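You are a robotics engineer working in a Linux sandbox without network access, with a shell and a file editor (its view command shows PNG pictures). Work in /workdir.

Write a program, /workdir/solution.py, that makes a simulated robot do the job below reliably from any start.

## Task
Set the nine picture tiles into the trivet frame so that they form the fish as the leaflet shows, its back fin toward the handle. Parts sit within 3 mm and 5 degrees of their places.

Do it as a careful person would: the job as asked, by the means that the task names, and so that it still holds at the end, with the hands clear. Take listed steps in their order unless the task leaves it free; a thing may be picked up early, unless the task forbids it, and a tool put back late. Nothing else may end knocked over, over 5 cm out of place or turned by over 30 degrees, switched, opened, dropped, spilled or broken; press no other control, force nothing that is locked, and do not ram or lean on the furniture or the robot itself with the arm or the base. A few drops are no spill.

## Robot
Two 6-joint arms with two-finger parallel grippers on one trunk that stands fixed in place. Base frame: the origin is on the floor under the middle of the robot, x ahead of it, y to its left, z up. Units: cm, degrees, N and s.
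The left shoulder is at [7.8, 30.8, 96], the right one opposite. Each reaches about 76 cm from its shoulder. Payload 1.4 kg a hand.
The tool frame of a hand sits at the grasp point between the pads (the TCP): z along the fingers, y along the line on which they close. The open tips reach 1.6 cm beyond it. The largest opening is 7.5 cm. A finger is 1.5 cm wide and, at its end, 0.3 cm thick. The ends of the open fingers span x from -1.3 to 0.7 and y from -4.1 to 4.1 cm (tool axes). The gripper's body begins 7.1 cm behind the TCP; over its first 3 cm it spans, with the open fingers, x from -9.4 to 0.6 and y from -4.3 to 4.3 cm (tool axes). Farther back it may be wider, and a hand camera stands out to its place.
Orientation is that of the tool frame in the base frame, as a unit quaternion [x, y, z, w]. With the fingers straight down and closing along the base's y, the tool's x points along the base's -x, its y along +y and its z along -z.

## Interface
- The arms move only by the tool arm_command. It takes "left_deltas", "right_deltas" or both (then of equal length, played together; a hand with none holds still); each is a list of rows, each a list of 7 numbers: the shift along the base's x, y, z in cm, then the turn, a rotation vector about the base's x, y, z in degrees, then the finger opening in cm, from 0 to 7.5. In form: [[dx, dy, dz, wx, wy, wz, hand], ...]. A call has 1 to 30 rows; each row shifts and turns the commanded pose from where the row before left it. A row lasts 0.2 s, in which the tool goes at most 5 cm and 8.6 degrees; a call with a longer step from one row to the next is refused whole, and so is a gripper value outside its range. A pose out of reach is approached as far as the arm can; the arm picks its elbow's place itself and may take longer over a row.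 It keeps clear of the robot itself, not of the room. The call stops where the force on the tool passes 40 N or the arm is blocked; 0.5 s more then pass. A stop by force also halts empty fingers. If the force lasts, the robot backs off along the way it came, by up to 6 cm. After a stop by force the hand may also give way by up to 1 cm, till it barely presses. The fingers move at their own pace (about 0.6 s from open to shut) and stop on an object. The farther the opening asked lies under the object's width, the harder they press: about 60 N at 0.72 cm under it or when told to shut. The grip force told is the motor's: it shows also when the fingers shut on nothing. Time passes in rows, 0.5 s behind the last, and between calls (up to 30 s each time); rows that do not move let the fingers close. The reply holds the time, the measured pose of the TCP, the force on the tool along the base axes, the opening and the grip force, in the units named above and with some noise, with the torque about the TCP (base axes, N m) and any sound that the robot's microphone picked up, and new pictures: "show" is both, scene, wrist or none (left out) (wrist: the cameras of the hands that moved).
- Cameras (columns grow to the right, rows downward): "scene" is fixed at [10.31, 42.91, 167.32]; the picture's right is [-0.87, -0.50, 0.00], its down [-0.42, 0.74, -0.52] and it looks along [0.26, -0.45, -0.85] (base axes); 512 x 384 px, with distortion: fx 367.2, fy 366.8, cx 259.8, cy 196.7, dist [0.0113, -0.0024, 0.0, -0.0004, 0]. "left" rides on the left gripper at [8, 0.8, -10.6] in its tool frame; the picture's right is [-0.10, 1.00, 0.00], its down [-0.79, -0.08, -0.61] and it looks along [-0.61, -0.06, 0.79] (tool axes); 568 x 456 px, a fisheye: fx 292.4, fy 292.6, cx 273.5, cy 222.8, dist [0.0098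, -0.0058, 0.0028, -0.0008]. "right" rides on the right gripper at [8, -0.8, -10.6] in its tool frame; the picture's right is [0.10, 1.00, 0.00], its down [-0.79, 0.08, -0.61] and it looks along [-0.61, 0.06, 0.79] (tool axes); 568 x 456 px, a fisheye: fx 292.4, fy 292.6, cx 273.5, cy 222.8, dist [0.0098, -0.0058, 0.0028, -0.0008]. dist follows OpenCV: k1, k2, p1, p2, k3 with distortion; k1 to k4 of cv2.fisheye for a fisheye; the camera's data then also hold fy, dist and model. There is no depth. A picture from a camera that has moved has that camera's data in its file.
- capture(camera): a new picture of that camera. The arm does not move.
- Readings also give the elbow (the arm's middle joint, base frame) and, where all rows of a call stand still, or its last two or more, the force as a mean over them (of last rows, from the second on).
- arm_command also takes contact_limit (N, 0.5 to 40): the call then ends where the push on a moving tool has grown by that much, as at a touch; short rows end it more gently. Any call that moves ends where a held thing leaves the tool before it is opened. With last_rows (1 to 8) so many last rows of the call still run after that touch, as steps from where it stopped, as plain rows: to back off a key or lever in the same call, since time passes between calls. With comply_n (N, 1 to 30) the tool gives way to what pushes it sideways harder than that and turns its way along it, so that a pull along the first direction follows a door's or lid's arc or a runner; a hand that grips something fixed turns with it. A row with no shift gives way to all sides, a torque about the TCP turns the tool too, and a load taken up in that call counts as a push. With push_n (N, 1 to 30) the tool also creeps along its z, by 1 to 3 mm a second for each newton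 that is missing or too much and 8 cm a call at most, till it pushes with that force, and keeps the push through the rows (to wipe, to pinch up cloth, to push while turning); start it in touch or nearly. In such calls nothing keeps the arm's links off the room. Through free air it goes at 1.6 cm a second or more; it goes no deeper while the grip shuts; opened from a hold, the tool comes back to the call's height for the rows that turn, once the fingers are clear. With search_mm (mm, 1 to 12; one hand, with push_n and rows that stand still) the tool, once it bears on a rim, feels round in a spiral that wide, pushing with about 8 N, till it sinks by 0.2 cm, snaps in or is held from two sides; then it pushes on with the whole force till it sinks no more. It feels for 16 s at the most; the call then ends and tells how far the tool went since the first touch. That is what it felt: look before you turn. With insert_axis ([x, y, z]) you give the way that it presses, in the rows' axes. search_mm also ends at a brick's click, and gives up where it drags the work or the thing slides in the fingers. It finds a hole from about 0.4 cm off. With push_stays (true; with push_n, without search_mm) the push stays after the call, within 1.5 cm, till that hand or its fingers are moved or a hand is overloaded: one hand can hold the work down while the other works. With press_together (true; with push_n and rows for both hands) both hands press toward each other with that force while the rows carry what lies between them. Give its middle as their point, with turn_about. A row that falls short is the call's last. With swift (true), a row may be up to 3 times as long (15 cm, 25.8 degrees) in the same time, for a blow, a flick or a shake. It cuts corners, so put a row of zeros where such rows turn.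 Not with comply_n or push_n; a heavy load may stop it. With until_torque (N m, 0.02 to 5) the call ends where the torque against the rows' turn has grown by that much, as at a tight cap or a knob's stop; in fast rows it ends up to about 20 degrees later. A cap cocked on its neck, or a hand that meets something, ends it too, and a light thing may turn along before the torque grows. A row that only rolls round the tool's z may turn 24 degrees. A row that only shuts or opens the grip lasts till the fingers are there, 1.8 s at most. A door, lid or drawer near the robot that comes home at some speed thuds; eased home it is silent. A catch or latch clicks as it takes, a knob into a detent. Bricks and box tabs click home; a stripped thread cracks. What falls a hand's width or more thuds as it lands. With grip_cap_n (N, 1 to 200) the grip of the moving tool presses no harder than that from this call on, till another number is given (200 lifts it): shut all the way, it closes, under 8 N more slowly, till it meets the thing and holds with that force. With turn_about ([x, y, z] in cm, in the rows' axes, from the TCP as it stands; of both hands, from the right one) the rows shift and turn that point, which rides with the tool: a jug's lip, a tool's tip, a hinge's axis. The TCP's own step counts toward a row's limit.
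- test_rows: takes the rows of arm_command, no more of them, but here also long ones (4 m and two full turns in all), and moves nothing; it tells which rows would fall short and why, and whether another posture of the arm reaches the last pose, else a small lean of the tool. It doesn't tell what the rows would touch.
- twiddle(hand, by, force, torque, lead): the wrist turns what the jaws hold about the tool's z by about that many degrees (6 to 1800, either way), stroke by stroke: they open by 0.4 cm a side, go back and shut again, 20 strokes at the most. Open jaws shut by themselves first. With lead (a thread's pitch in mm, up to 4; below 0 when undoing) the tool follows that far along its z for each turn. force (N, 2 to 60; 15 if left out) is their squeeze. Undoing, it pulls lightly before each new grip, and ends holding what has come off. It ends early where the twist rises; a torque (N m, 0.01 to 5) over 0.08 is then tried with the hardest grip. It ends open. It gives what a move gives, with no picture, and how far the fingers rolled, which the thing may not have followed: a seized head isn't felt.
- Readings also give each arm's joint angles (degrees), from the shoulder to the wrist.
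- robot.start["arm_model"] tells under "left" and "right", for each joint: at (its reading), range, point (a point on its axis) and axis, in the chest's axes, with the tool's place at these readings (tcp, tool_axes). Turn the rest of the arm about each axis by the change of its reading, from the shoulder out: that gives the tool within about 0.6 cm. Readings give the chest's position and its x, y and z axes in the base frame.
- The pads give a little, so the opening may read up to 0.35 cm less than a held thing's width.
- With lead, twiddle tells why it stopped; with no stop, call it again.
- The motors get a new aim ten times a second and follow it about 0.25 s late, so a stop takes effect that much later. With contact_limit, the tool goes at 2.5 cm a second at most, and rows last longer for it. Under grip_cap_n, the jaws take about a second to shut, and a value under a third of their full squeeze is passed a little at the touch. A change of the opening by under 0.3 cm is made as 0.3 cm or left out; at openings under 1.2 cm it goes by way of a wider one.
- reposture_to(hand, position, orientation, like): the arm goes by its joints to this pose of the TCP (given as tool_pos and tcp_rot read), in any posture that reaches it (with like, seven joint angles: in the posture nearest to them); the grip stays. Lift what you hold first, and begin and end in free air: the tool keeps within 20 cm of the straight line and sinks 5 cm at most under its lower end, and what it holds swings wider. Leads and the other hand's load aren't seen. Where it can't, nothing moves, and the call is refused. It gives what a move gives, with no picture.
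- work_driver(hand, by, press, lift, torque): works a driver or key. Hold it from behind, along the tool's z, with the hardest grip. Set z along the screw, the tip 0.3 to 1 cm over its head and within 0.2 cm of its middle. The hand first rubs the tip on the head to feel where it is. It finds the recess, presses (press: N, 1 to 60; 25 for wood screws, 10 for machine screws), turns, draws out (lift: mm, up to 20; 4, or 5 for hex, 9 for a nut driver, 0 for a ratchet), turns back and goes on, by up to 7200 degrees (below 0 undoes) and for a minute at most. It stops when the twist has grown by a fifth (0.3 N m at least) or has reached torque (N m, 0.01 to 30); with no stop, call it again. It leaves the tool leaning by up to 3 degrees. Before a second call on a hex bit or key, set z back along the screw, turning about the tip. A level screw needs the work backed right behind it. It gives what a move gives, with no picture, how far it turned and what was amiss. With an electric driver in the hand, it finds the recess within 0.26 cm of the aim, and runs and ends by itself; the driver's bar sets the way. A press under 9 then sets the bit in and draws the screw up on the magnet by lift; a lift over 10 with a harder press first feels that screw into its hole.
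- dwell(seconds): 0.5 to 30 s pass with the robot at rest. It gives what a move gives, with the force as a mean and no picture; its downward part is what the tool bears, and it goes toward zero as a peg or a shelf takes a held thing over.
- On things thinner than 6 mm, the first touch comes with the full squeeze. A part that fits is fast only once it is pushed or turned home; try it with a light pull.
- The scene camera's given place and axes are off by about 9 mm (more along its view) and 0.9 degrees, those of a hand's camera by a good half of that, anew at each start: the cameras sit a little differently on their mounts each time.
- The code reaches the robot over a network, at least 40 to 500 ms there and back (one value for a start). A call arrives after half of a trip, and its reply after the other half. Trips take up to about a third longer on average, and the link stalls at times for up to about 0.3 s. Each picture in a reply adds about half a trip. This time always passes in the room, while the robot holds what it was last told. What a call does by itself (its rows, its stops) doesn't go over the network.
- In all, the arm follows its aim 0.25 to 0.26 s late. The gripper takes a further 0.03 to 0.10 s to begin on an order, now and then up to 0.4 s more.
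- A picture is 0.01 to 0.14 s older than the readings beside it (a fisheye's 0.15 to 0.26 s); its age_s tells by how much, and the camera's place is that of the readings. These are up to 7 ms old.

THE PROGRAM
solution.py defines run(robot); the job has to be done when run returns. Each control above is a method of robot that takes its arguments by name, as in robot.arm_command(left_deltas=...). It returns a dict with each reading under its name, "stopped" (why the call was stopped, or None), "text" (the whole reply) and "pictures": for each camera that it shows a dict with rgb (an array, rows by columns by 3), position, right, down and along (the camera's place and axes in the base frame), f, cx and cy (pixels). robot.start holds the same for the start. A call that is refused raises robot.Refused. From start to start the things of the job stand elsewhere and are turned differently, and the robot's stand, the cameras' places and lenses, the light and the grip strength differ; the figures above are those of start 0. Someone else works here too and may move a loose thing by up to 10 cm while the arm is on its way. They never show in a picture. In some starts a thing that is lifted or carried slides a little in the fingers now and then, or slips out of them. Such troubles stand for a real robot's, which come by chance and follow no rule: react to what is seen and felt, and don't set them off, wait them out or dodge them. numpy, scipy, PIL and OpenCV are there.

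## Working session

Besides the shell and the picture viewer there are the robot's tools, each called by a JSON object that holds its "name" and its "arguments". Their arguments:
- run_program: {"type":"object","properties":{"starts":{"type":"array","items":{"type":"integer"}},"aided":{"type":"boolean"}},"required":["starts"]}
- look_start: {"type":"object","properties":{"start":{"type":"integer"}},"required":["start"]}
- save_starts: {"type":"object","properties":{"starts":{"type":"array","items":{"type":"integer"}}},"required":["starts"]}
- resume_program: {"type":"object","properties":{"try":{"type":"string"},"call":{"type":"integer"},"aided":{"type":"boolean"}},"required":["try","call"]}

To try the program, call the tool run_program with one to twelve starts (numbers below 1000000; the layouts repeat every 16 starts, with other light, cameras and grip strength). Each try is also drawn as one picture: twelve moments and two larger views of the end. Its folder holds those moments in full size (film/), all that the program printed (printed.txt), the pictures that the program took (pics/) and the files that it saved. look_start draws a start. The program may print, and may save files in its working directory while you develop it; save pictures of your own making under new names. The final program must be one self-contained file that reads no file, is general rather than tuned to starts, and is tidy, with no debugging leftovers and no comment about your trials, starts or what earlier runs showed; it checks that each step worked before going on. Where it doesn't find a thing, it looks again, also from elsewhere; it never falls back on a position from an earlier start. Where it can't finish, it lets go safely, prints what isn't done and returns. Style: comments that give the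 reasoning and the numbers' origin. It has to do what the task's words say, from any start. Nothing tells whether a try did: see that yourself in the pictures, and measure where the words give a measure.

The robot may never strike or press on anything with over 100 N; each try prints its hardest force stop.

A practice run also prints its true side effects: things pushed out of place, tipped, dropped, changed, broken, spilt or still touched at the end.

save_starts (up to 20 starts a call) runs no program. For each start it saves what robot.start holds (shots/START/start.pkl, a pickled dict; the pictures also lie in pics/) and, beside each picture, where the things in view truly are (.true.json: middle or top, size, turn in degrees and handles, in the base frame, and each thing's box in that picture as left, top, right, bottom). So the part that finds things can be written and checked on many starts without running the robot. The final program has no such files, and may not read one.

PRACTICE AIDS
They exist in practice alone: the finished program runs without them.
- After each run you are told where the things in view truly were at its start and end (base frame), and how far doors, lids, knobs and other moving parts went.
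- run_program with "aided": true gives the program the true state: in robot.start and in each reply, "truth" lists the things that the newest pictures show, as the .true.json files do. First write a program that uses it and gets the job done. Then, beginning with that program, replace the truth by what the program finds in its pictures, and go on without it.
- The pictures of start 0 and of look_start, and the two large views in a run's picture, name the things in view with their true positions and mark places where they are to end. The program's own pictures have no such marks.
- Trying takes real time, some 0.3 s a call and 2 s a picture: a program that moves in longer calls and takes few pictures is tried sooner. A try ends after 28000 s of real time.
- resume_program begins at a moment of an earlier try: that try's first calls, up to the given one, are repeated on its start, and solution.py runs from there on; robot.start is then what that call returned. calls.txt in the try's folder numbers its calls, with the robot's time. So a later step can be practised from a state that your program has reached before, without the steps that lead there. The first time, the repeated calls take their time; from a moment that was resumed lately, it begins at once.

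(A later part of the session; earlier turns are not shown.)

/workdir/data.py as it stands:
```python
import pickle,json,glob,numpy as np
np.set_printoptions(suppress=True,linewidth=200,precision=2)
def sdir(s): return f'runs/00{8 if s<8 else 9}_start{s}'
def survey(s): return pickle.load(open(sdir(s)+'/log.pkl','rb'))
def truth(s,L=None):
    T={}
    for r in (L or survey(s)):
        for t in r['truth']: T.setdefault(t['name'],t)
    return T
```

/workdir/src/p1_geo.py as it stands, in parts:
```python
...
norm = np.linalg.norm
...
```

```bash
cd /workdir && cat src/p2_see.py src/p2b_frame.py src/p2c_tips.py; cat lib.py
```

```text
# --------------------------------------------------------------------------------- vision
class View:
    """A picture of a hand's fisheye camera and the pose it was taken from."""

    def __init__(self, picture, camera):
        self.rgb = np.asarray(picture['rgb'], np.float32)
        self.camera = camera
        self.focal = np.array([picture['f'], picture['fy']])
        self.centre = np.array([picture['cx'], picture['cy']])
        self.lens = np.r_[np.asarray(picture['dist'])[::-1], 1.0].astype(np.float32)
        # The table is the brightest large surface in sight.
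        pixels = self.rgb[::4, ::4].reshape(-1, 3)
        brightness = pixels.min(1)
        low, high = np.percentile(brightness, (75, 95))
        self.white = np.maximum(pixels[(brightness >= low) & (brightness <= high)].mean(0), 1)
        self.rgb = self.rgb / self.white

    def project(self, thing, points):
        """The pixels of points that are given in a thing's axes."""
        points = np.asarray(points)
        x, y, z = apply(inv(self.camera) @ thing, points.reshape(-1, 3)).T.astype(np.float32, 'C')
        radius = np.sqrt(x * x + y * y) + 1e-9
        angle = np.arctan2(radius, z)
        bend = angle * np.polyval(self.lens, np.minimum(angle, 1.4) ** 2) / radius
        (fx, fy), (cx, cy) = self.focal, self.centre
        return np.stack([x * bend * fx + cx, y * bend * fy + cy], -1).reshape(*points.shape[:-1], 2)

    def rays(self, pixels):
        """Unit directions in the camera's axes."""
        p = (np.asarray(pixels) - self.centre) / self.focal
        bent = norm(p, axis=-1, keepdims=True) + 1e-9
        angle = bent
        for _ in range(5):
            angle = bent / np.polyval(self.lens, angle ** 2)
        return np.concatenate([p / bent * np.sin(angle), np.cos(angle)], -1)

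    def shows(self, pixels):
        """Which pixels lie in the picture and inside the lens's circle of light."""
        (x, y), (height, width) = np.moveaxis(pixels, -1, 0), self.rgb.shape[:2]
        return ((x > 1) & (y > 1) & (x < width - 2) & (y < height - 2)
                & ((x - self.centre[0]) ** 2 + (y - self.centre[1]) ** 2 < 300 ** 2))

    def colours(self, pixels):
        """Colours at a 2-d array of pixels, as shares of the table's white."""
        return cv2.remap(self.rgb, pixels.astype(np.float32), None, cv2.INTER_LINEAR,
                         borderMode=cv2.BORDER_REPLICATE)

    def from_above(self, plane, points):
        """The plane's colours at a grid of its points, and where the picture shows them."""
        pixels = self.project(plane, points)
        return self.colours(pixels), self.shows(pixels)


def grid(half_x, half_y, scale):
    """Points of a plane, scale to the cm, laid out like a picture: x up, y left."""
    axes = [((n - 1) / 2 - np.arange(n)) / scale
            for n in (round(2 * half_x * scale), round(2 * half_y * scale))]
    x, y = np.meshgrid(*axes, indexing='ij')
    return np.stack([x, y, np.zeros_like(x)], -1)


def blurred(image, sigma_down, sigma_across=None):
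    return cv2.GaussianBlur(image, (0, 0), sigmaX=sigma_across or sigma_down, sigmaY=sigma_down)


def shrunk(image, factor):
    return cv2.resize(image, None, fx=1 / factor, fy=1 / factor, interpolation=cv2.INTER_AREA)


SCALE, MARGIN = 20, 1.1     # tiles are compared at 20 points a cm, with this much around them
TILE_GRID = grid(HALF + MARGIN, HALF + MARGIN, SCALE)


def draw_tiles():
    """For each tile, on TILE_GRID: how much of its colour, of dark ink and of white ink."""
    fine = 10 * SCALE
    canvas = np.zeros((round(6 * HALF * fine),) * 2, np.uint8)
    dark, white = 1, 2

    def dots(points):
        return np.round(np.asarray(points) * fine - 0.5).astype(np.int32)

    def line(ink, width, points):
        along = np.r_[0, np.cumsum(norm(np.diff(points, axis=0), axis=1))]
        curve = CubicSpline(along, points)(np.linspace(0, along[-1], 40))
        cv2.polylines(canvas, [dots(curve)], False, ink, round(width * fine))

    def oval(ink, middle, half_axes):
        turn = np.linspace(0, 2 * np.pi, 60)
        cv2.fillPoly(canvas, [dots(middle + np.c_[np.cos(turn), np.sin(turn)] * half_axes)], ink)

    for corners in FINS:
        cv2.fillPoly(canvas, [dots(corners)], white)
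        cv2.polylines(canvas, [dots(corners)], True, dark, round(FIN_BORDER * fine))
    for width, points in DARK_LINES:
        line(dark, width, points)
    for width, points in WHITE_LINES:
        line(white, width, points)
    for middle, radius, border in RINGS:
        oval(dark, middle, radius + border / 2)
        oval(white, middle, radius - border / 2)
    for middle, half_axes in SPOTS:
        oval(dark, middle, half_axes)
    layers = np.stack([shrunk((canvas == ink).astype(np.float32), 10) for ink in range(3)], -1)
    pieces = [piece for row in np.split(layers, 3) for piece in np.split(row, 3, axis=1)]
    pad = round(MARGIN * SCALE)
    return {name: np.pad(piece, ((pad, pad), (pad, pad), (0, 0)))
            for name, piece in zip(TILES, pieces)}


LAYERS = draw_tiles()


def contrasts(rgb):
    """Brightness and two colour differences; shadows change these two least."""
    return (rgb @ np.array([[0.3, 1, 0.5], [0.5, -1, 0.5], [0.2, 0, -1]])).astype(np.float32)


class Matcher:
    """Weighted sums of an image's channels under a mask, for all places of the mask at once."""

    def __init__(self, *channels):
        self.shape = channels[0].shape
        self.size = [fft.next_fast_len(n, True) for n in self.shape]
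        self.spectra = fft.rfft2(np.array(channels, np.float32), self.size)

    def sums(self, mask, channels):
        product = self.spectra[channels] * fft.rfft2(mask.astype(np.float32), self.size).conj()
        rows, columns = np.subtract(self.shape, mask.shape[-2:]) + 1
        return fft.irfft2(product, self.size)[..., :rows, :columns]


def peaks(score, yaws, points, count, least):
    """The best places of score[yaw, row, column] that lie apart, as poses in the plane."""
    best, found = score.max(0), []
    while len(found) < count and best.max() > least:
        at = np.unravel_index(best.argmax(), best.shape)
        found.append(level(*points[at], yaws[score[(slice(None), *at)].argmax()]))
        best[norm(points - points[at], axis=-1) < 2.5] = -np.inf
    return found


def guess_tiles(view, name, plane, half_x, half_y, yaws=range(0, 360, 12), on_table=True):
    """Rough poses of a tile in a stretch of a plane, by matching its picture from above.

    On the table, the white round the tile is matched too; elsewhere only the tile itself.
    """
    scale, size = 4, len(TILE_GRID)
    border = HALF + MARGIN - 0.5 / scale
    fine, shown = view.from_above(plane, grid(half_x + border, half_y + border, 2 * scale))
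    image = np.moveaxis(contrasts(shrunk(np.where(shown[..., None], fine, 0.85), 2)), -1, 0)
    matcher = Matcher(*image, (image ** 2).sum(0))
    layers = blurred(LAYERS[name], 0.1 * SCALE)
    picture = layers @ np.array([COLOURS[name], [DARK_INK] * 3, [WHITE_INK] * 3])
    # Next to a tile the table lies in its shadow.
    picture = contrasts(picture + 0.85 * (1 - layers.sum(-1, keepdims=True)))
    weight = np.where(abs(TILE_GRID).max(-1) < HALF - 0.1, 1.0, 0.5 * on_table)
    weight *= norm(TILE_GRID, axis=-1) < HALF + MARGIN
    scores = []
    for yaw in yaws:
        turn = cv2.getRotationMatrix2D(((size - 1) / 2,) * 2, yaw, 1)
        mask, model = (shrunk(cv2.warpAffine(a, turn, (size, size)), SCALE // scale) for a in (weight, picture))
        mask, model = mask / mask.sum(), np.moveaxis(model, -1, 0)
        usual = (model * mask).sum((1, 2), keepdims=True)
        variety = ((model - usual) ** 2 * mask).sum()
        *means, square = matcher.sums(mask, [0, 1, 2, 3])
        common = matcher.sums((model - usual) * mask, [0, 1, 2]).sum(0)
        spread = np.maximum(square - np.square(means).sum(0), 0.5 * variety)
        scores.append(common / np.sqrt(spread * variety) - norm((means - usual)[1:], axis=0)
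                      - 0.5 * abs(means[0] - usual[0]))
    points = grid(*np.divide(scores[0].shape, 2 * scale), scale)
    guess_tiles.dbg = np.max(scores)  # dev
    return [plane @ guess for guess in peaks(np.array(scores), yaws, points, 2, 0.15)]


def fit_edges(view, start, slack, reaches, edges, rate):
    """Refine a thing's pose by its edges, looking fewer pixels to each side every time.

    slack: how far (cm, degrees) each of the pose's six numbers may be from start.
    edges(pose) gives points on level edges and the way outward at each.
    rate(pose, points, profiles) gives, along colour profiles across those edges, how steeply
    the colour changes and how well the colours on both sides suit the edge.
    Returns the pose, its covariance, and which points were in view, found and met the fit.
    """
    thing, prior = start, 1 / np.square(slack)
    for reach in reaches:
        points, outward = edges(thing)
        pixels = view.project(thing, points)
        along = view.project(thing, points + 0.1 * np.cross(outward, (0, 0, 1))) - pixels
        along /= norm(along, axis=1, keepdims=True) + 1e-9
        across = along[:, ::-1] * (1, -1)
        across *= np.sign(((view.project(thing, points + 0.1 * outward) - pixels) * across)
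                          .sum(1, keepdims=True))
        steps = np.arange(-reach - 3, reach + 3.1, 0.25)
        line = pixels[:, None] + steps[:, None] * across[:, None]
        profiles = np.mean([view.colours(line + k * along[:, None]) for k in (-1.2, 0, 1.2)], 0)
        rise, suits = rate(thing, points, profiles)
        # Once an edge is clear at all, suiting and being near count for more than strength.
        rating = (np.minimum(rise, 0.05 + 0.1 * rise) * suits * (1 - 0.4 * abs(steps) / reach)
                  * view.shows(line) * (abs(steps) <= reach))
        rating[:, 1:-1] *= (rise[:, 1:-1] > rise[:, :-2]) & (rise[:, 1:-1] >= rise[:, 2:])
        rows, at = np.arange(len(points)), np.clip(rating.argmax(1), 1, len(steps) - 2)
        found = rating[rows, at] > 0.012
        before, peak, after = (rise[rows, at + k] for k in (-1, 0, 1))
        offset = steps[at] + 0.125 * (before - after) / np.where(found, before - 2 * peak + after, 1)
        jacobian = np.stack([((view.project(thing @ from_vector(d), points) - pixels) * across).sum(1)
                             for d in 0.1 * np.eye(6)], 1) / 0.1
        change = np.zeros(6)
        for spread in np.maximum(reach * np.array([2, 1, 0.5, 0.3, 0.2, 0.2]), 0.5):
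            # Points along one edge share their errors: each counts as good to 1.4 pixels only.
            weighted = jacobian.T * (0.5 * found / (1 + ((jacobian @ change - offset) / spread) ** 2))
            information = weighted @ jacobian + np.diag(prior)
            change = np.linalg.solve(information,
                                     weighted @ offset - prior * to_vector(inv(start) @ thing))
        thing = thing @ from_vector(change)
    fit_edges.dbg = pixels + offset[:, None] * across, abs(jacobian @ change - offset)  # dev
    return (thing, inv(information), view.shows(pixels), found,
            found & (abs(jacobian @ change - offset) < 0.8))


def steepness(profiles):
    """The change per pixel along profiles that are sampled in quarter pixels."""
    return 4 * gaussian_filter1d(profiles, 2.5, axis=1, order=1)


def colour_border(name):
    """Points round a tile's own colour, at its rim and at the ink, and the way out at each."""
    soft = blurred(LAYERS[name][..., 0], 0.04 * SCALE)
    slope = np.stack([*np.gradient(soft), np.zeros_like(soft)], -1)
    steep = norm(slope, axis=-1)
    # Corners and the narrow ends of lines have no clear way out; they are less steep.
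    on_border = (abs(soft - 0.5) < 0.26) & (steep > 0.75 * np.median(steep[abs(soft - 0.5) < 0.26]))
    outward = slope[on_border] / steep[on_border, None]
    points = TILE_GRID[on_border] + outward * ((soft - 0.5) / (steep + 1e-9) / SCALE)[on_border, None]
    chosen = np.unique(np.floor(points / 0.15 + 0.25), axis=0, return_index=True)[1]
    return points[chosen], outward[chosen]


BORDERS = {name: colour_border(name) for name in TILES}


def fit_tile(view, name, start, slack=(1.5, 8.0), reaches=(9, 6, 4, 3, 2, 2)):
    """A tile's pose near start, and how well the picture bears out its drawing there (0 to 1).

    slack: how far (cm, degrees) its height and its tilt may be from those of start.
    """
    plain = blurred(LAYERS[name][..., 0], 0.2 * SCALE)[::4, ::4] > 0.9

    def rate(tile, _, profiles):
        own = np.median(view.from_above(tile, TILE_GRID[::4, ::4])[0][plain], axis=0)
        strange = norm(contrasts(profiles - own) * (0.5, 1, 1), axis=-1) / (0.1 + 0.12 * np.ptp(own))
        inner, outer = np.roll(strange, 10, axis=1), np.roll(strange, -5, axis=1)
        return norm(steepness(profiles), axis=-1) / 1.5, (outer > inner) / (1 + inner ** 4)

    tile, _, shown, found, agree = fit_edges(view, start, (3, 3, slack[0], slack[1], slack[1], 30),
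                                             reaches, lambda _: BORDERS[name], rate)
    colours, in_view = view.from_above(tile, TILE_GRID)
    inner = in_view & (abs(TILE_GRID).max(-1) < HALF - 0.15)
    if shown.mean() < 0.7 or agree.sum() < 30:
        return tile, 0.0
    drawn = blurred(LAYERS[name], 0.08 * SCALE) @ [np.mean(COLOURS[name]), DARK_INK, WHITE_INK]
    # Shading across the tile is no part of the drawing, so only the detail is compared.
    detail = [(a - blurred(a * inner, 0.6 * SCALE) / (blurred(1.0 * inner, 0.6 * SCALE) + 1e-9))[inner]
              for a in (drawn, blurred(colours.mean(-1), 0.04 * SCALE))]
    fit_tile.dbg = shown, found, agree  # dev
    return tile, np.corrcoef(detail)[0, 1] * agree.sum() / shown.sum()


def woodness(rgb):
    """1 for the frame's brown, whatever its brightness, fading to 0 for other hues."""
    red, green, blue = np.moveaxis(rgb, -1, 0)
    strength = (red - blue) / (red + green + blue + 0.2)
    hue = (red - green) / np.maximum(red - blue, 0.02)
    return np.clip((strength - 0.04) / 0.04, 0, 1) * np.clip((0.45 - abs(hue - 0.58)) / 0.15, 0, 1)


def guess_frame(view, plane, half_x, half_y):
    """The rough pose of the frame, up to quarter turns: a brown square ring on the bare table."""
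    scale, border = 2, 15
    colours, shown = view.from_above(plane @ level(z=RIM_TOP - 0.4),
                                     grid(half_x + border, half_y + border, 2 * scale))
    matcher = Matcher(shrunk((woodness(colours) - 0.5) * shown, 2))
    yaws, scores = range(-45, 45, 6), []
    for yaw in yaws:
        reach = abs(apply(level(yaw=-yaw), grid(border, border, scale))).max(-1)
        ring = (reach < FRAME_HALF) * np.where(reach > FRAME_HALF - 2, 1.0, 0.3)
        around = (reach > FRAME_HALF) & (reach < FRAME_HALF + 2.5)
        scores.append(matcher.sums(ring / ring.sum() - around / around.sum(), 0))
    points = grid(*np.divide(scores[0].shape, 2 * scale), scale)
    return [plane @ guess for guess in peaks(np.array(scores), yaws, points, 2, 0.2)]


def frame_edges(eye):
    """Points on the frame's edges as seen from eye, with the way from brown to light at each.

    These are the outline against the table and both flanks of the four pale ribs.
    """
    points, outward = [], []
    for quarter in range(4):
        turn = level(yaw=90 * quarter)
        x, _, z = apply(inv(turn), eye)
        along = np.arange(-8.4, 8.5, 0.3)
        edges = [(FRAME_HALF, 0.0 if x > FRAME_HALF else RIM_TOP, 1,
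                  along[abs(along) > HANDLE_HALF + 1] if quarter == 0 else along)]
        for side in (-1, 1):
            # A rib is roof-shaped: its outline is its foot or its ridge, whichever sticks out.
            foot, ridge = (PITCH / 2 + side * RIB_HALF, FLOOR), (PITCH / 2, FLOOR + RIB_HEIGHT)
            outline = max(foot, ridge, key=lambda p: side * (p[0] - x) / (z - p[1]))
            edges.append((*outline, -side,
                          along[(abs(abs(along) - PITCH / 2) > 0.7) & (abs(along) < 6.8)]))
        for across, height, sign, places in edges:
            points.append(apply(turn, [(across, y, height) for y in places]))
            outward.append(np.tile(sign * turn[:3, 0], (len(places), 1)))
    return np.concatenate(points), np.concatenate(outward)


def hidden_by(tile, points, eye, grown=0.2):
    """Which points lie behind a tile, seen from eye."""
    eye, points = apply(inv(tile), eye), apply(inv(tile), points)
    corners = np.array([(-HALF - grown, -HALF - grown, -THICK), (HALF + grown, HALF + grown, grown)])
    crossings = (corners[:, None] - eye) / (points - eye + 1e-9)
    enters, leaves = crossings.min(0).max(1), crossings.max(0).min(1)
    return (enters < leaves) & (enters < 1)


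def fit_frame(view, start, seated=(), others=(), reaches=(14, 10, 7, 4, 3, 3)):
    """The frame's pose near start and its covariance, or None if the picture doesn't bear it out.

    seated (names) and others (poses) are the tiles that may hide parts of it.
    """
    def edges(frame):
        eye = apply(inv(frame), view.camera[:3, 3])
        points, outward = frame_edges(eye)
        for tile in [pocket(name) for name in seated] + [inv(frame) @ other for other in others]:
            free = ~hidden_by(tile, points, eye)
            points, outward = points[free], outward[free]
        return points, outward

    def rate(_, points, profiles):
        # Blue tells brown from pale best. A rib is too thin to ask for no brown beyond it.
        wood, outline = woodness(profiles), abs(points[:, :2]).max(1, keepdims=True) > RIM_INSIDE
        return (steepness(profiles[..., 2]),
                np.roll(wood, 12, axis=1) * (1 - outline * np.roll(wood, -12, axis=1)))

    frame, covariance, _, found, agree = fit_edges(view, start, (3, 3, 2, 6, 6, 10), reaches, edges, rate)
    fit_frame.dbg = (fit_edges.dbg[0], found, agree, fit_edges.dbg[1])  # dev
    # The ribs alone also fit one pocket further on, so no part of the rim may show bare table
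    # and no part of the table round it may show wood.
    ring = np.concatenate([apply(level(yaw=yaw), [(1, y, 0) for y in np.linspace(-1, 1, 21) if abs(y) > 0.45])
                           for yaw in range(0, 360, 90)])[None]
    rim, rim_shown = view.from_above(frame @ level(z=RIM_TOP), ring * (FRAME_HALF + RIM_INSIDE) / 2)
    bare = rim_shown & (woodness(rim) < 0.2) & (rim.min(-1) > 0.55)
    eye = apply(inv(frame), view.camera[:3, 3])
    for other in others:
        bare &= ~hidden_by(inv(frame) @ other, ring[0] * (FRAME_HALF + RIM_INSIDE) / 2 + (0, 0, RIM_TOP), eye)
    fit_frame.bare = bare.sum() / max(rim_shown.sum(), 1)  # dev
    if agree.sum() < max(40, 0.7 * found.sum()) or bare.sum() > 0.15 * rim_shown.sum():
        return None
    return frame, covariance


def handle_side(view, frame):
    """How brown each quarter turn of the frame's pose is where the handle would be."""
    patch = level((FRAME_HALF + HANDLE_END) / 2 + 0.4, 0, RIM_TOP - 0.5)
    looks = [view.from_above(frame @ level(yaw=90 * quarter) @ patch, grid(0.8, 1.2, 4))
             for quarter in range(4)]
    return np.array([(woodness(colours) * shown).mean() for colours, shown in looks])


def find_mount(views, mount, opening):
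    """Where the camera really sits on its hand, from the fingertips in its pictures.

    views were taken with the same opening; mount is the camera's given pose in the tool's axes.
    The fingers are what stays dark in all of them. Returns None if a tip isn't clear.
    """
    zoom, half = 4, 40
    view = views[0]
    tool = view.camera @ inv(mount)
    brightest = np.max([v.rgb.max(-1) for v in views], 0)
    tips = np.array([(TIP_NEAR, side * (opening + TIP_THICK) / 2, TIP_END) for side in (-1, 1)])
    rays = []
    for expected in view.project(tool, tips):
        corner = np.round(expected).astype(int) - half
        window = brightest[corner[1]:corner[1] + 2 * half, corner[0]:corner[0] + 2 * half]
        window = cv2.resize(window, None, fx=zoom, fy=zoom, interpolation=cv2.INTER_CUBIC)
        # The fingers come up from the bottom of the picture.
        dark = window < np.percentile(window[-4 * zoom:], 5) + 0.2
        labels = cv2.connectedComponents(dark.astype(np.uint8))[1]
        rows, columns = np.nonzero(dark & (labels == np.bincount(labels[-1][dark[-1]], minlength=1).argmax()))
        if not len(rows):
            return None
        end = columns[rows < rows.min() + 3 * zoom]
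        if np.ptp(end) > 10 * zoom:
            return None
        rays.append(mount[:3, :3] @ view.rays(corner + (np.array([end.mean(), rows.min()]) + 0.5) / zoom - 0.5))
    # The camera lies on both lines that run from the tips back along these rays.
    across = [np.eye(3) - np.outer(ray, ray) for ray in rays]
    place = np.linalg.solve(sum(across), sum(a @ tip for a, tip in zip(across, tips)))
    return pose(mount[:3, :3], place) if norm(place - mount[:3, 3]) < 2.0 else None


def find_leaflet(views_of_hands, frame):
    """The leaflet's pose, by its six dark pictures on white, or None. It faces the frame."""
    dark = [(up + 0.7 * half * i, left + 0.7 * half * j, 0)
            for up, left, half in LEAFLET_PICTURES for i in (-1, 0, 1) for j in (-1, 0, 1)]
    white = [(up + 3 * i, left + (half + 1.5) * j, 0)
             for up, left, half in LEAFLET_PICTURES for i in (-1, 0, 1) for j in (-1, 1)]
    white += [(0.9, left + 3 * j, 0) for _, left, _ in LEAFLET_PICTURES[3:] for j in (-1, 0, 1)]
    points = apply(from_vector([0, 0, 0, 0, -LEAFLET_SLOPE, 0]), dark + white)
    signs = np.r_[-np.ones(len(dark)), np.ones(len(white))]
    images = []
    for views in views_of_hands:
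        hand = cv2.dilate((np.max([v.rgb.max(-1) for v in views], 0) < 0.5).astype(np.uint8), np.ones((9, 9)))
        images += [(v, np.clip((blurred(v.rgb.min(-1), 1.5) - 0.52) / 0.2, -1, 1) * (1 - hand)) for v in views]
    best = level(frame[0, 3] + 25, frame[1, 3], TABLE)
    for half, scale, turns in ((27, 0.75, range(-30, 31, 6)), (2, 2.5, range(-5, 6))):
        places = grid(half, half, scale).reshape(-1, 3) + best[:3, 3]
        scores = np.zeros((len(turns), len(places)))
        for score, turn in zip(scores, turns):
            spots = places[:, None] + apply(level(yaw=yaw_of(best) + turn), points)
            for view, image in images:
                score += cv2.remap(image.astype(np.float32), view.project(np.eye(4), spots).astype(np.float32),
                                   None, cv2.INTER_LINEAR) @ signs / len(signs)
        turn, place = np.nonzero(scores >= scores.max() - 0.02)
        best = level(*places[place].mean(0), yaw_of(best) + np.take(turns, turn).mean())
    find_leaflet.dbg = scores.max()  # dev
    return best if scores.max() > 1.0 else None


import glob
for _f in sorted(glob.glob('/workdir/src/p[12]*.py')): exec(compile(open(_f).read(),_f,'exec'))
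from data import *
def cam(p): return pose(Rotation.from_matrix(np.column_stack([p['right'],p['down'],p['along']])).as_matrix(),p['position'])
def mkview(p): return View(p,cam(p))
def wrap(a): return (a+180)%360-180
def tpose(t): return level(*t['centre'][:2],t['foot_top_z'][1],t['yaw']+90)
def tool(r,h): return pose(Rotation.from_quat(r[h+'_tcp_rot']).as_matrix(),r[h+'_tool_pos'])
```

```bash
cd /workdir && cat > show.py <<'EOF'
import pickle, sys, numpy as np
np.set_printoptions(precision=2, suppress=True, linewidth=200)
L = pickle.load(open(sys.argv[1] + '/log.pkl', 'rb'))
a, b = (int(sys.argv[2]), int(sys.argv[3])) if len(sys.argv) > 3 else (0, 9999)
n = 0
for e in L:
    if e['kind'] == 'call':
        n = e['n']
        if not a <= n <= b: continue
        r = e['reply']; ar = e['args']
        hand = 'left' if 'left_deltas' in ar or ar.get('camera') == 'left' else 'right'
        rows = np.array(ar.get(hand + '_deltas', [[0]*7]))
        print(n, e['call'][:3], hand[0], 't%.1f' % r['t'], 'cpu%.1f' % e['cpu'], len(rows), rows[:, :6].sum(0), rows[-1, 6], '->', np.array(r[hand + '_tool_pos']), 'op', r[hand + '_opening'], r[hand + '_grip_force'], 'F', np.array(r[hand + '_ft_force']), r['stopped'] if 'stopped' in r else '')
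    elif a <= n <= b:
        d = {k: (v if not (isinstance(v, np.ndarray) and v.shape == (4, 4)) else np.r_[v[:3, 3], np.degrees(np.arctan2(v[1, 0], v[0, 0]))]) for k, v in e.items() if k not in ('kind', 'name', 'spots', 'fit', 'others', 'mounts')}
        print('   ', e['kind'], e['name'], d)
EOF
python show.py runs/010_start1 9 30; python - <<'EOF'
import pickle
L = pickle.load(open('/workdir/runs/010_start1/log.pkl','rb'))
c=[e for e in L if e['kind']=='call']
print(c[-1]['reply']['text']); print(c[-1]['args'])
EOF
```

```text
t: 44.3
left_tool_pos: [27.11, 37.94, 93.78]
left_tcp_rot: [0.004, 1.0, 0.001, 0.002]
left_ft_force: [-0.3, 0.2, 0.1]
left_wrist_torque: [0.03, -0.04, 0.04]
left_opening: 7.5
left_grip_force: 0.1
left_joint angles: [-17.2, -0.5, 0.0, 114.7, 65.6, 90.0, -17.6]
left_elbow: [7.71, 30.5, 122.4]
right_tool_pos: [41.38, -35.87, 78.32]
right_tcp_rot: [0.521, 0.835, -0.079, 0.159]
right_ft_force: [1.6, -0.6, 3.8]
right_wrist_torque: [0.08, -0.24, -0.03]
right_opening: 6.3
right_grip_force: 0.8
right_joint angles: [-7.8, 27.0, 0.0, 118.8, 20.9, 105.7, 54.3]
right_elbow: [19.91, -31.89, 119.52]
right joints allow a turn about the tool's z of: [60.0, -180.0]
chest position: [0.01, 0.01, 96.01]
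chest axes: [[1.0, 0.0, 0.0], [0.0, 1.0, -0.0001], [0.0, 0.0001, 1.0]]
{'right_deltas': [[-0.0076311885667834645, 0.0010226044603243167, 2.254701776915411, 6.359079672765916e-15, 3.393902614374102e-14, -1.2322619700510011e-14, 6.3], [-0.008109779646282789, 0.001086737244925473, 2.254324457134871, -2.2267942150566856e-15, -9.96876680189653e-17, 3.220210130473755e-15, 6.3]]}Traceback (most recent call last):
  File "/workdir/show.py", line 13, in <module>
    print(n, e['call'][:3], hand[0], 't%.1f' % r['t'], 'cpu%.1f' % e['cpu'], len(rows), rows[:, :6].sum(0), rows[-1, 6], '->', np.array(r[hand + '_tool_pos']), 'op', r[hand + '_opening'], r[hand + '_grip_force'], 'F', np.array(r[hand + '_ft_force']), r['stopped'] if 'stopped' in r else '')
                                               ~^^^^^
KeyError: 't'
```

View /workdir/runs/010_start1/film.png

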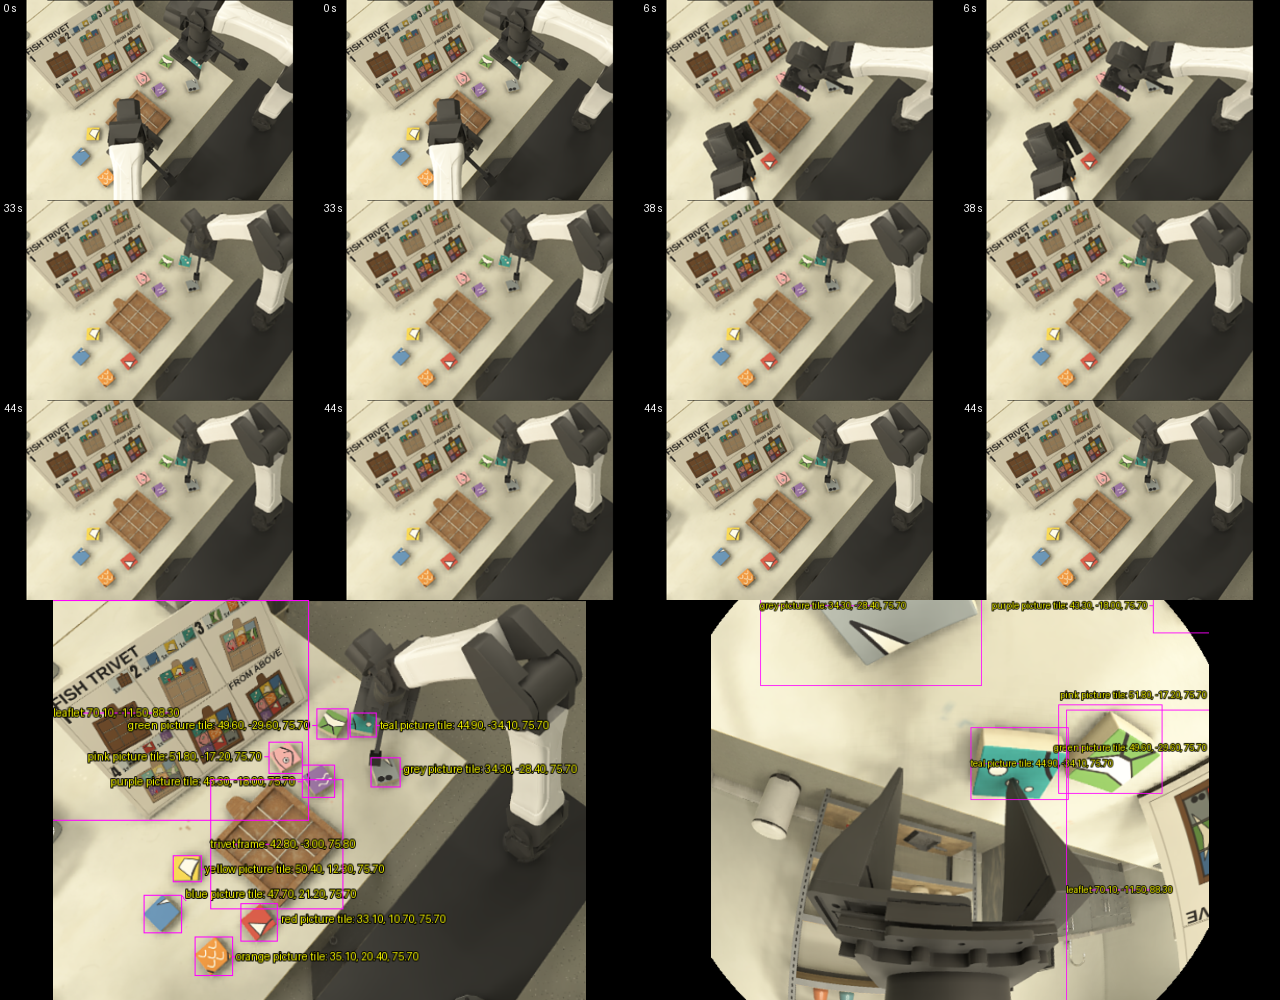

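```bash
cd /workdir && sed -i "s/'t%.1f' % r\['t'\]/'t%.1f' % r.get('t', -1)/" show.py && python show.py runs/010_start1 9 30; python - <<'EOF'
import pickle
L = pickle.load(open('/workdir/runs/010_start1/log.pkl','rb'))
c=[e for e in L if e['kind']=='call']
print(c[12]['reply'].keys(), c[12]['reply']['text'])
for e in c:
    t=[x for x in e['reply'].get('truth',[]) if 'teal' in x['name']] if 'truth' in e['reply'] else None
    print(e['n'], t and (t[0]['centre'], t[0]['yaw']))
EOF
ls runs/010_start1/pics
```

```text
dict_keys(['stopped', 'text', 'taken', 'truth', 'pictures']) taken
0 ([39.3, -37.0, 75.7], 119.0)
1 ([39.3, -37.0, 75.7], 119.0)
2 ([39.3, -37.0, 75.7], 119.0)
3 ([39.3, -37.0, 75.7], 119.0)
4 ([39.3, -37.0, 75.7], 119.0)
5 ([39.3, -37.0, 75.7], 119.0)
6 ([39.3, -37.0, 75.7], 119.0)
7 ([39.3, -37.0, 75.7], 119.0)
8 ([39.3, -37.0, 75.7], 119.0)
9 ([39.3, -37.0, 75.7], 119.0)
10 ([39.3, -37.0, 75.7], 119.0)
11 ([43.6, -34.9, 75.7], 117.0)
12 ([44.1, -34.6, 75.7], 117.0)
13 ([45.0, -34.2, 75.7], 118.0)
14 ([45.2, -34.2, 75.7], 118.0)
15 ([45.2, -34.2, 75.7], 118.0)
16 ([45.2, -34.2, 75.7], 118.0)
17 ([45.2, -34.2, 75.7], 118.0)
18 ([45.2, -34.2, 75.7], 118.0)
19 ([45.3, -34.2, 75.7], 118.0)
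20 ([45.3, -34.2, 75.7], 118.0)
21 ([45.3, -34.2, 75.7], 118.0)
22 ([45.3, -34.2, 75.7], 118.0)
23 ([45.4, -34.2, 75.7], 118.0)
24 ([45.4, -34.2, 75.7], 118.0)
25 ([44.9, -34.1, 75.7], 118.0)
000_left.json
000_left.png
000_right.json
000_right.png
000_scene.json
000_scene.png
002_left.json
002_left.png
003_right.json
003_right.png
005_left.json
005_left.png
006_right.json
006_right.png
009_left.json
009_left.png
010_right.json
010_right.png
014_right.json
014_right.png
027_right.json
027_right.pngTraceback (most recent call last):
  File "/workdir/show.py", line 13, in <module>
    print(n, e['call'][:3], hand[0], 't%.1f' % r.get('t', -1), 'cpu%.1f' % e['cpu'], len(rows), rows[:, :6].sum(0), rows[-1, 6], '->', np.array(r[hand + '_tool_pos']), 'op', r[hand + '_opening'], r[hand + '_grip_force'], 'F', np.array(r[hand + '_ft_force']), r['stopped'] if 'stopped' in r else '')
                                                                                                                                                ~^^^^^^^^^^^^^^^^^^^^
KeyError: 'right_tool_pos'
```

```bash
cd /workdir && cat > show.py <<'EOF'
import pickle, sys, numpy as np
np.set_printoptions(precision=2, suppress=True, linewidth=250)
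L = pickle.load(open(sys.argv[1] + '/log.pkl', 'rb'))
a, b = (int(sys.argv[2]), int(sys.argv[3])) if len(sys.argv) > 3 else (0, 9999)
n = 0
for e in L:
    if e['kind'] == 'call':
        n = e['n']
        if not a <= n <= b: continue
        r = e['reply']; ar = e['args']
        if e['call'] == 'capture': print(n, 'capture', ar['camera'], 'cpu%.1f' % e['cpu']); continue
        if 't' not in r: print(n, e['call'], r['text'][:200]); continue
        hand = 'left' if 'left_deltas' in ar or ar.get('camera') == 'left' else 'right'
        rows = np.array(ar.get(hand + '_deltas', [[0]*7]))
        print(n, hand[0], 't%.1f' % r.get('t', -1), len(rows), rows[:, :6].sum(0), rows[-1, 6], '->', np.array(r[hand + '_tool_pos']), 'op', r[hand + '_opening'], r[hand + '_grip_force'], 'F', np.array(r[hand + '_ft_force']), r['stopped'] or '' if 'stopped' in r else '')
    elif a <= n <= b:
        d = {k: (v if not (isinstance(v, np.ndarray) and v.shape == (4, 4)) else np.r_[v[:3, 3], np.degrees(np.arctan2(v[1, 0], v[0, 0]))]) for k, v in e.items() if k not in ('kind', 'name', 'spots', 'fit', 'others', 'mounts', 'seated')}
        print('   ', e['kind'], e['name'], ' '.join(f'{k}={np.round(v,2) if isinstance(v,(float,np.floating)) else v}' for k, v in d.items()))
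EOF
python show.py runs/010_start1 9 30
```

```text
9 capture right cpu1.8
10 l t8.6 9 [-11.22  23.96  -3.13   6.    31.75  21.72] 7.5 -> [27.1  37.9  93.76] op 7.5 0.1 F [ 0.1 -0.8  0.6] 
    calibrated  offsets={'left': array([ 0.12, -0.62, -0.41,  0.81, -0.16,  0.83]), 'right': array([-1.11,  0.06,  0.2 ,  1.58, -0.47, -0.2 ])} frame=[40.94 -3.42 75.   -0.64]
    search teal match=0.66 tile=[  39.12  -37.8    75.84 -152.66]
    search yellow match=0.81 tile=[50.65 11.98 76.19 41.34]
    search blue match=0.78 tile=[47.92 21.05 76.34 88.84]
    search pink match=0.7 tile=[ 51.76 -17.93  76.15 164.16]
    search orange match=0.89 tile=[ 35.01  20.15  76.1  -97.57]
    search green match=0.77 tile=[ 49.27 -30.41  76.34  10.53]
    search purple match=0.95 tile=[ 43.4  -18.51  75.85  74.16]
    search red match=0.77 tile=[ 33.06  10.5   76.66 170.62]
    search grey match=0.82 tile=[ 33.78 -28.86  75.94 -35.22]
    table  leaflet=[ 60.54  -9.95  75.   -10.5 ]
    plan teal hand=right way=(90, 20, 0.0) spot=None
11 r t32.6 11 [ 12.7    0.98 -12.04  -8.78 -17.72 -62.1 ] 6.3 -> [ 39.47 -36.99  81.76] op 6.3 0.0 F [-1.4 -0.2  0.6] 
12 capture right cpu23.2
    tile teal match=0.84 tile=[  40.69  -36.89   76.08 -153.7 ] expected=[  39.12  -37.8    75.84 -152.66]
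13 r t34.5 2 [ 2.02  1.09 -2.78 -0.38 -0.41 -0.95] 6.3 -> [ 41.62 -35.87  79.04] op 6.3 0.1 F [ 1.8 -0.3 -0.8] 
14 r t35.3 1 [-0.09 -0.02 -1.23 -0.04  0.02  0.08] 6.3 -> [ 41.99 -35.89  78.37] op 6.29 0.1 F [-0.4 -0.1  3.1] 
15 r t36.1 1 [-0.35 -0.01 -0.76  0.05  0.63  0.04] 6.3 -> [ 42.   -35.89  78.27] op 6.27 0.0 F [-2.1 -0.2 10. ] 
16 r t36.9 1 [-0.36 -0.01 -0.69  0.02  0.73  0.02] 6.3 -> [ 41.98 -36.06  78.22] op 6.27 0.0 F [-4.3  0.2 12.8] 
17 r t37.7 1 [-0.34  0.11 -0.66  0.05  0.69 -0.27] 6.3 -> [ 41.98 -36.09  78.13] op 6.27 0.2 F [-6.3  1.3 17.9] 
18 r t38.6 1 [-0.34  0.13 -0.6   0.08  0.78 -0.17] 6.3 -> [ 42.02 -35.89  78.05] op 6.26 0.0 F [-9.  -0.9 20.8] 
19 r t39.4 1 [-0.37 -0.01 -0.54  0.23  0.69 -0.21] 6.3 -> [ 42.03 -35.93  78.03] op 6.26 0.1 F [-6.4  0.  22. ] 
20 r t40.2 1 [-0.38  0.02 -0.53  0.21  0.71 -0.03] 6.3 -> [ 42.02 -36.01  78.  ] op 6.26 0.1 F [-8.1 -0.2 25.7] 
21 r t41.0 1 [-0.37  0.08 -0.5   0.13  0.76  0.02] 6.3 -> [ 41.97 -35.94  77.8 ] op 6.26 0.0 F [-8.2  0.7 26.2] 
22 r t41.8 1 [-0.33  0.03 -0.36 -0.    0.66 -0.05] 6.3 -> [ 41.93 -35.92  77.61] op 6.26 0.0 F [-7.3  0.1 28.8] 
23 r t42.6 1 [-0.31  0.01 -0.23  0.02  0.54 -0.07] 6.3 -> [ 41.88 -35.99  77.54] op 6.26 0.0 F [-7.2  0.3 30.5] 
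24 capture right cpu24.0
    tile teal match=0.53 tile=[  44.1   -35.1    75.52 -153.11] expected=[  40.69  -36.89   76.08 -153.7 ]
25 r t44.3 2 [-0.02  0.    4.51  0.    0.   -0.  ] 6.3 -> [ 41.38 -35.87  78.32] op 6.3 0.8 F [ 1.6 -0.6  3.8] 
```

View /workdir/runs/010_start1/pics/014_right.png

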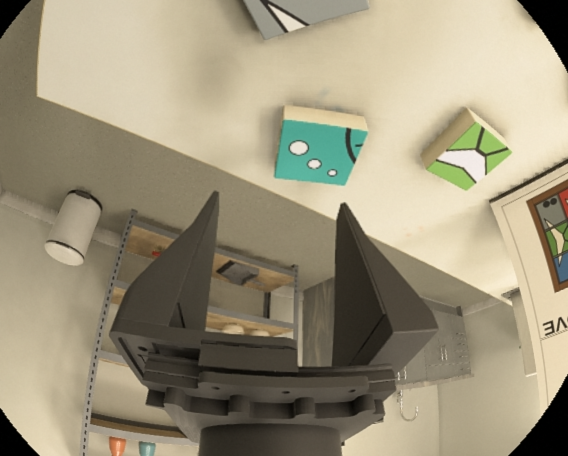

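```bash
cd /workdir && ls runs && cat > lag.py <<'EOF'
import pickle, sys, numpy as np
np.set_printoptions(precision=2, suppress=True, linewidth=250)
for d in sys.argv[1:]:
    L = pickle.load(open(d + '/log.pkl', 'rb'))
    C = [e for e in L if e.get('kind') == 'call']
    if not C: print(d, type(L), type(L[0]), L[0].keys()); continue
    for h in ('left', 'right'):
        aim = np.array(C[0]['reply'][h + '_tool_pos']); out = []
        for e in C[1:]:
            if h + '_deltas' in e['args'] and e['call'] == 'arm_command':
                aim = aim + np.array(e['args'][h + '_deltas'])[:, :3].sum(0)
                rd = np.array(e['reply'][h + '_tool_pos'])
                if e['reply']['stopped'] or 'as far as' in e['reply']['text']: aim = rd.copy(); print('reset', e['n'], e['reply']['stopped'])
                out.append(np.r_[e['n'], aim - rd])
        out = np.array(out)
        if len(out): print(d, h, len(out), 'min', out[:, 1:].min(0), 'max', out[:, 1:].max(0), 'norm pct', np.percentile(np.linalg.norm(out[:, 1:], axis=1), (50, 90, 99, 100)))
EOF
python lag.py runs/010_start1 runs/004_start1 runs/005* runs/006* runs/007* 2>&1 | tail -20
```

```text
002_start1
003_start1
004_start1
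005_start1
006_start1
007_start5
008_start0
008_start1
008_start2
008_start3
008_start4
008_start5
008_start6
008_start7
009_start10
009_start11
009_start12
009_start13
009_start14
009_start15
009_start8
009_start9
010_start1
runs/010_start1 left 4 min [-0.23 -0.04 -0.23] max [0.22 0.1  0.02] norm pct [0.23 0.24 0.24 0.24]
runs/010_start1 right 17 min [-3.31 -0.18 -4.7 ] max [0.31 0.36 0.17] norm pct [2.19 5.29 5.71 5.76]
runs/004_start1 <class 'list'> <class 'dict'> dict_keys(['stopped', 'text', 't', 'left_tool_pos', 'left_tcp_rot', 'left_ft_force', 'left_mean force', 'left_wrist_torque', 'left_opening', 'left_grip_force', 'left_joint angles', 'left_elbow', 'right_tool_pos', 'right_tcp_rot', 'right_ft_force', 'right_mean force', 'right_wrist_torque', 'right_opening', 'right_grip_force', 'right_joint angles', 'right_elbow', "right joints allow a turn about the tool's z of", 'chest position', 'chest axes', 'truth', 'pictures', 'cmd', 'hand', 'tag'])
runs/005_start1 <class 'list'> <class 'dict'> dict_keys(['stopped', 'text', 't', 'left_tool_pos', 'left_tcp_rot', 'left_ft_force', 'left_mean force', 'left_wrist_torque', 'left_opening', 'left_grip_force', 'left_joint angles', 'left_elbow', 'right_tool_pos', 'right_tcp_rot', 'right_ft_force', 'right_mean force', 'right_wrist_torque', 'right_opening', 'right_grip_force', 'right_joint angles', 'right_elbow', "right joints allow a turn about the tool's z of", 'chest position', 'chest axes', 'pictures', 'cmd', 'hand', 'tag'])
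Traceback (most recent call last):
  File "/workdir/lag.py", line 4, in <module>
    L = pickle.load(open(d + '/log.pkl', 'rb'))
                    ~~~~^^^^^^^^^^^^^^^^^^^^^^
FileNotFoundError: [Errno 2] No such file or directory: 'runs/006_start1/log.pkl'
```

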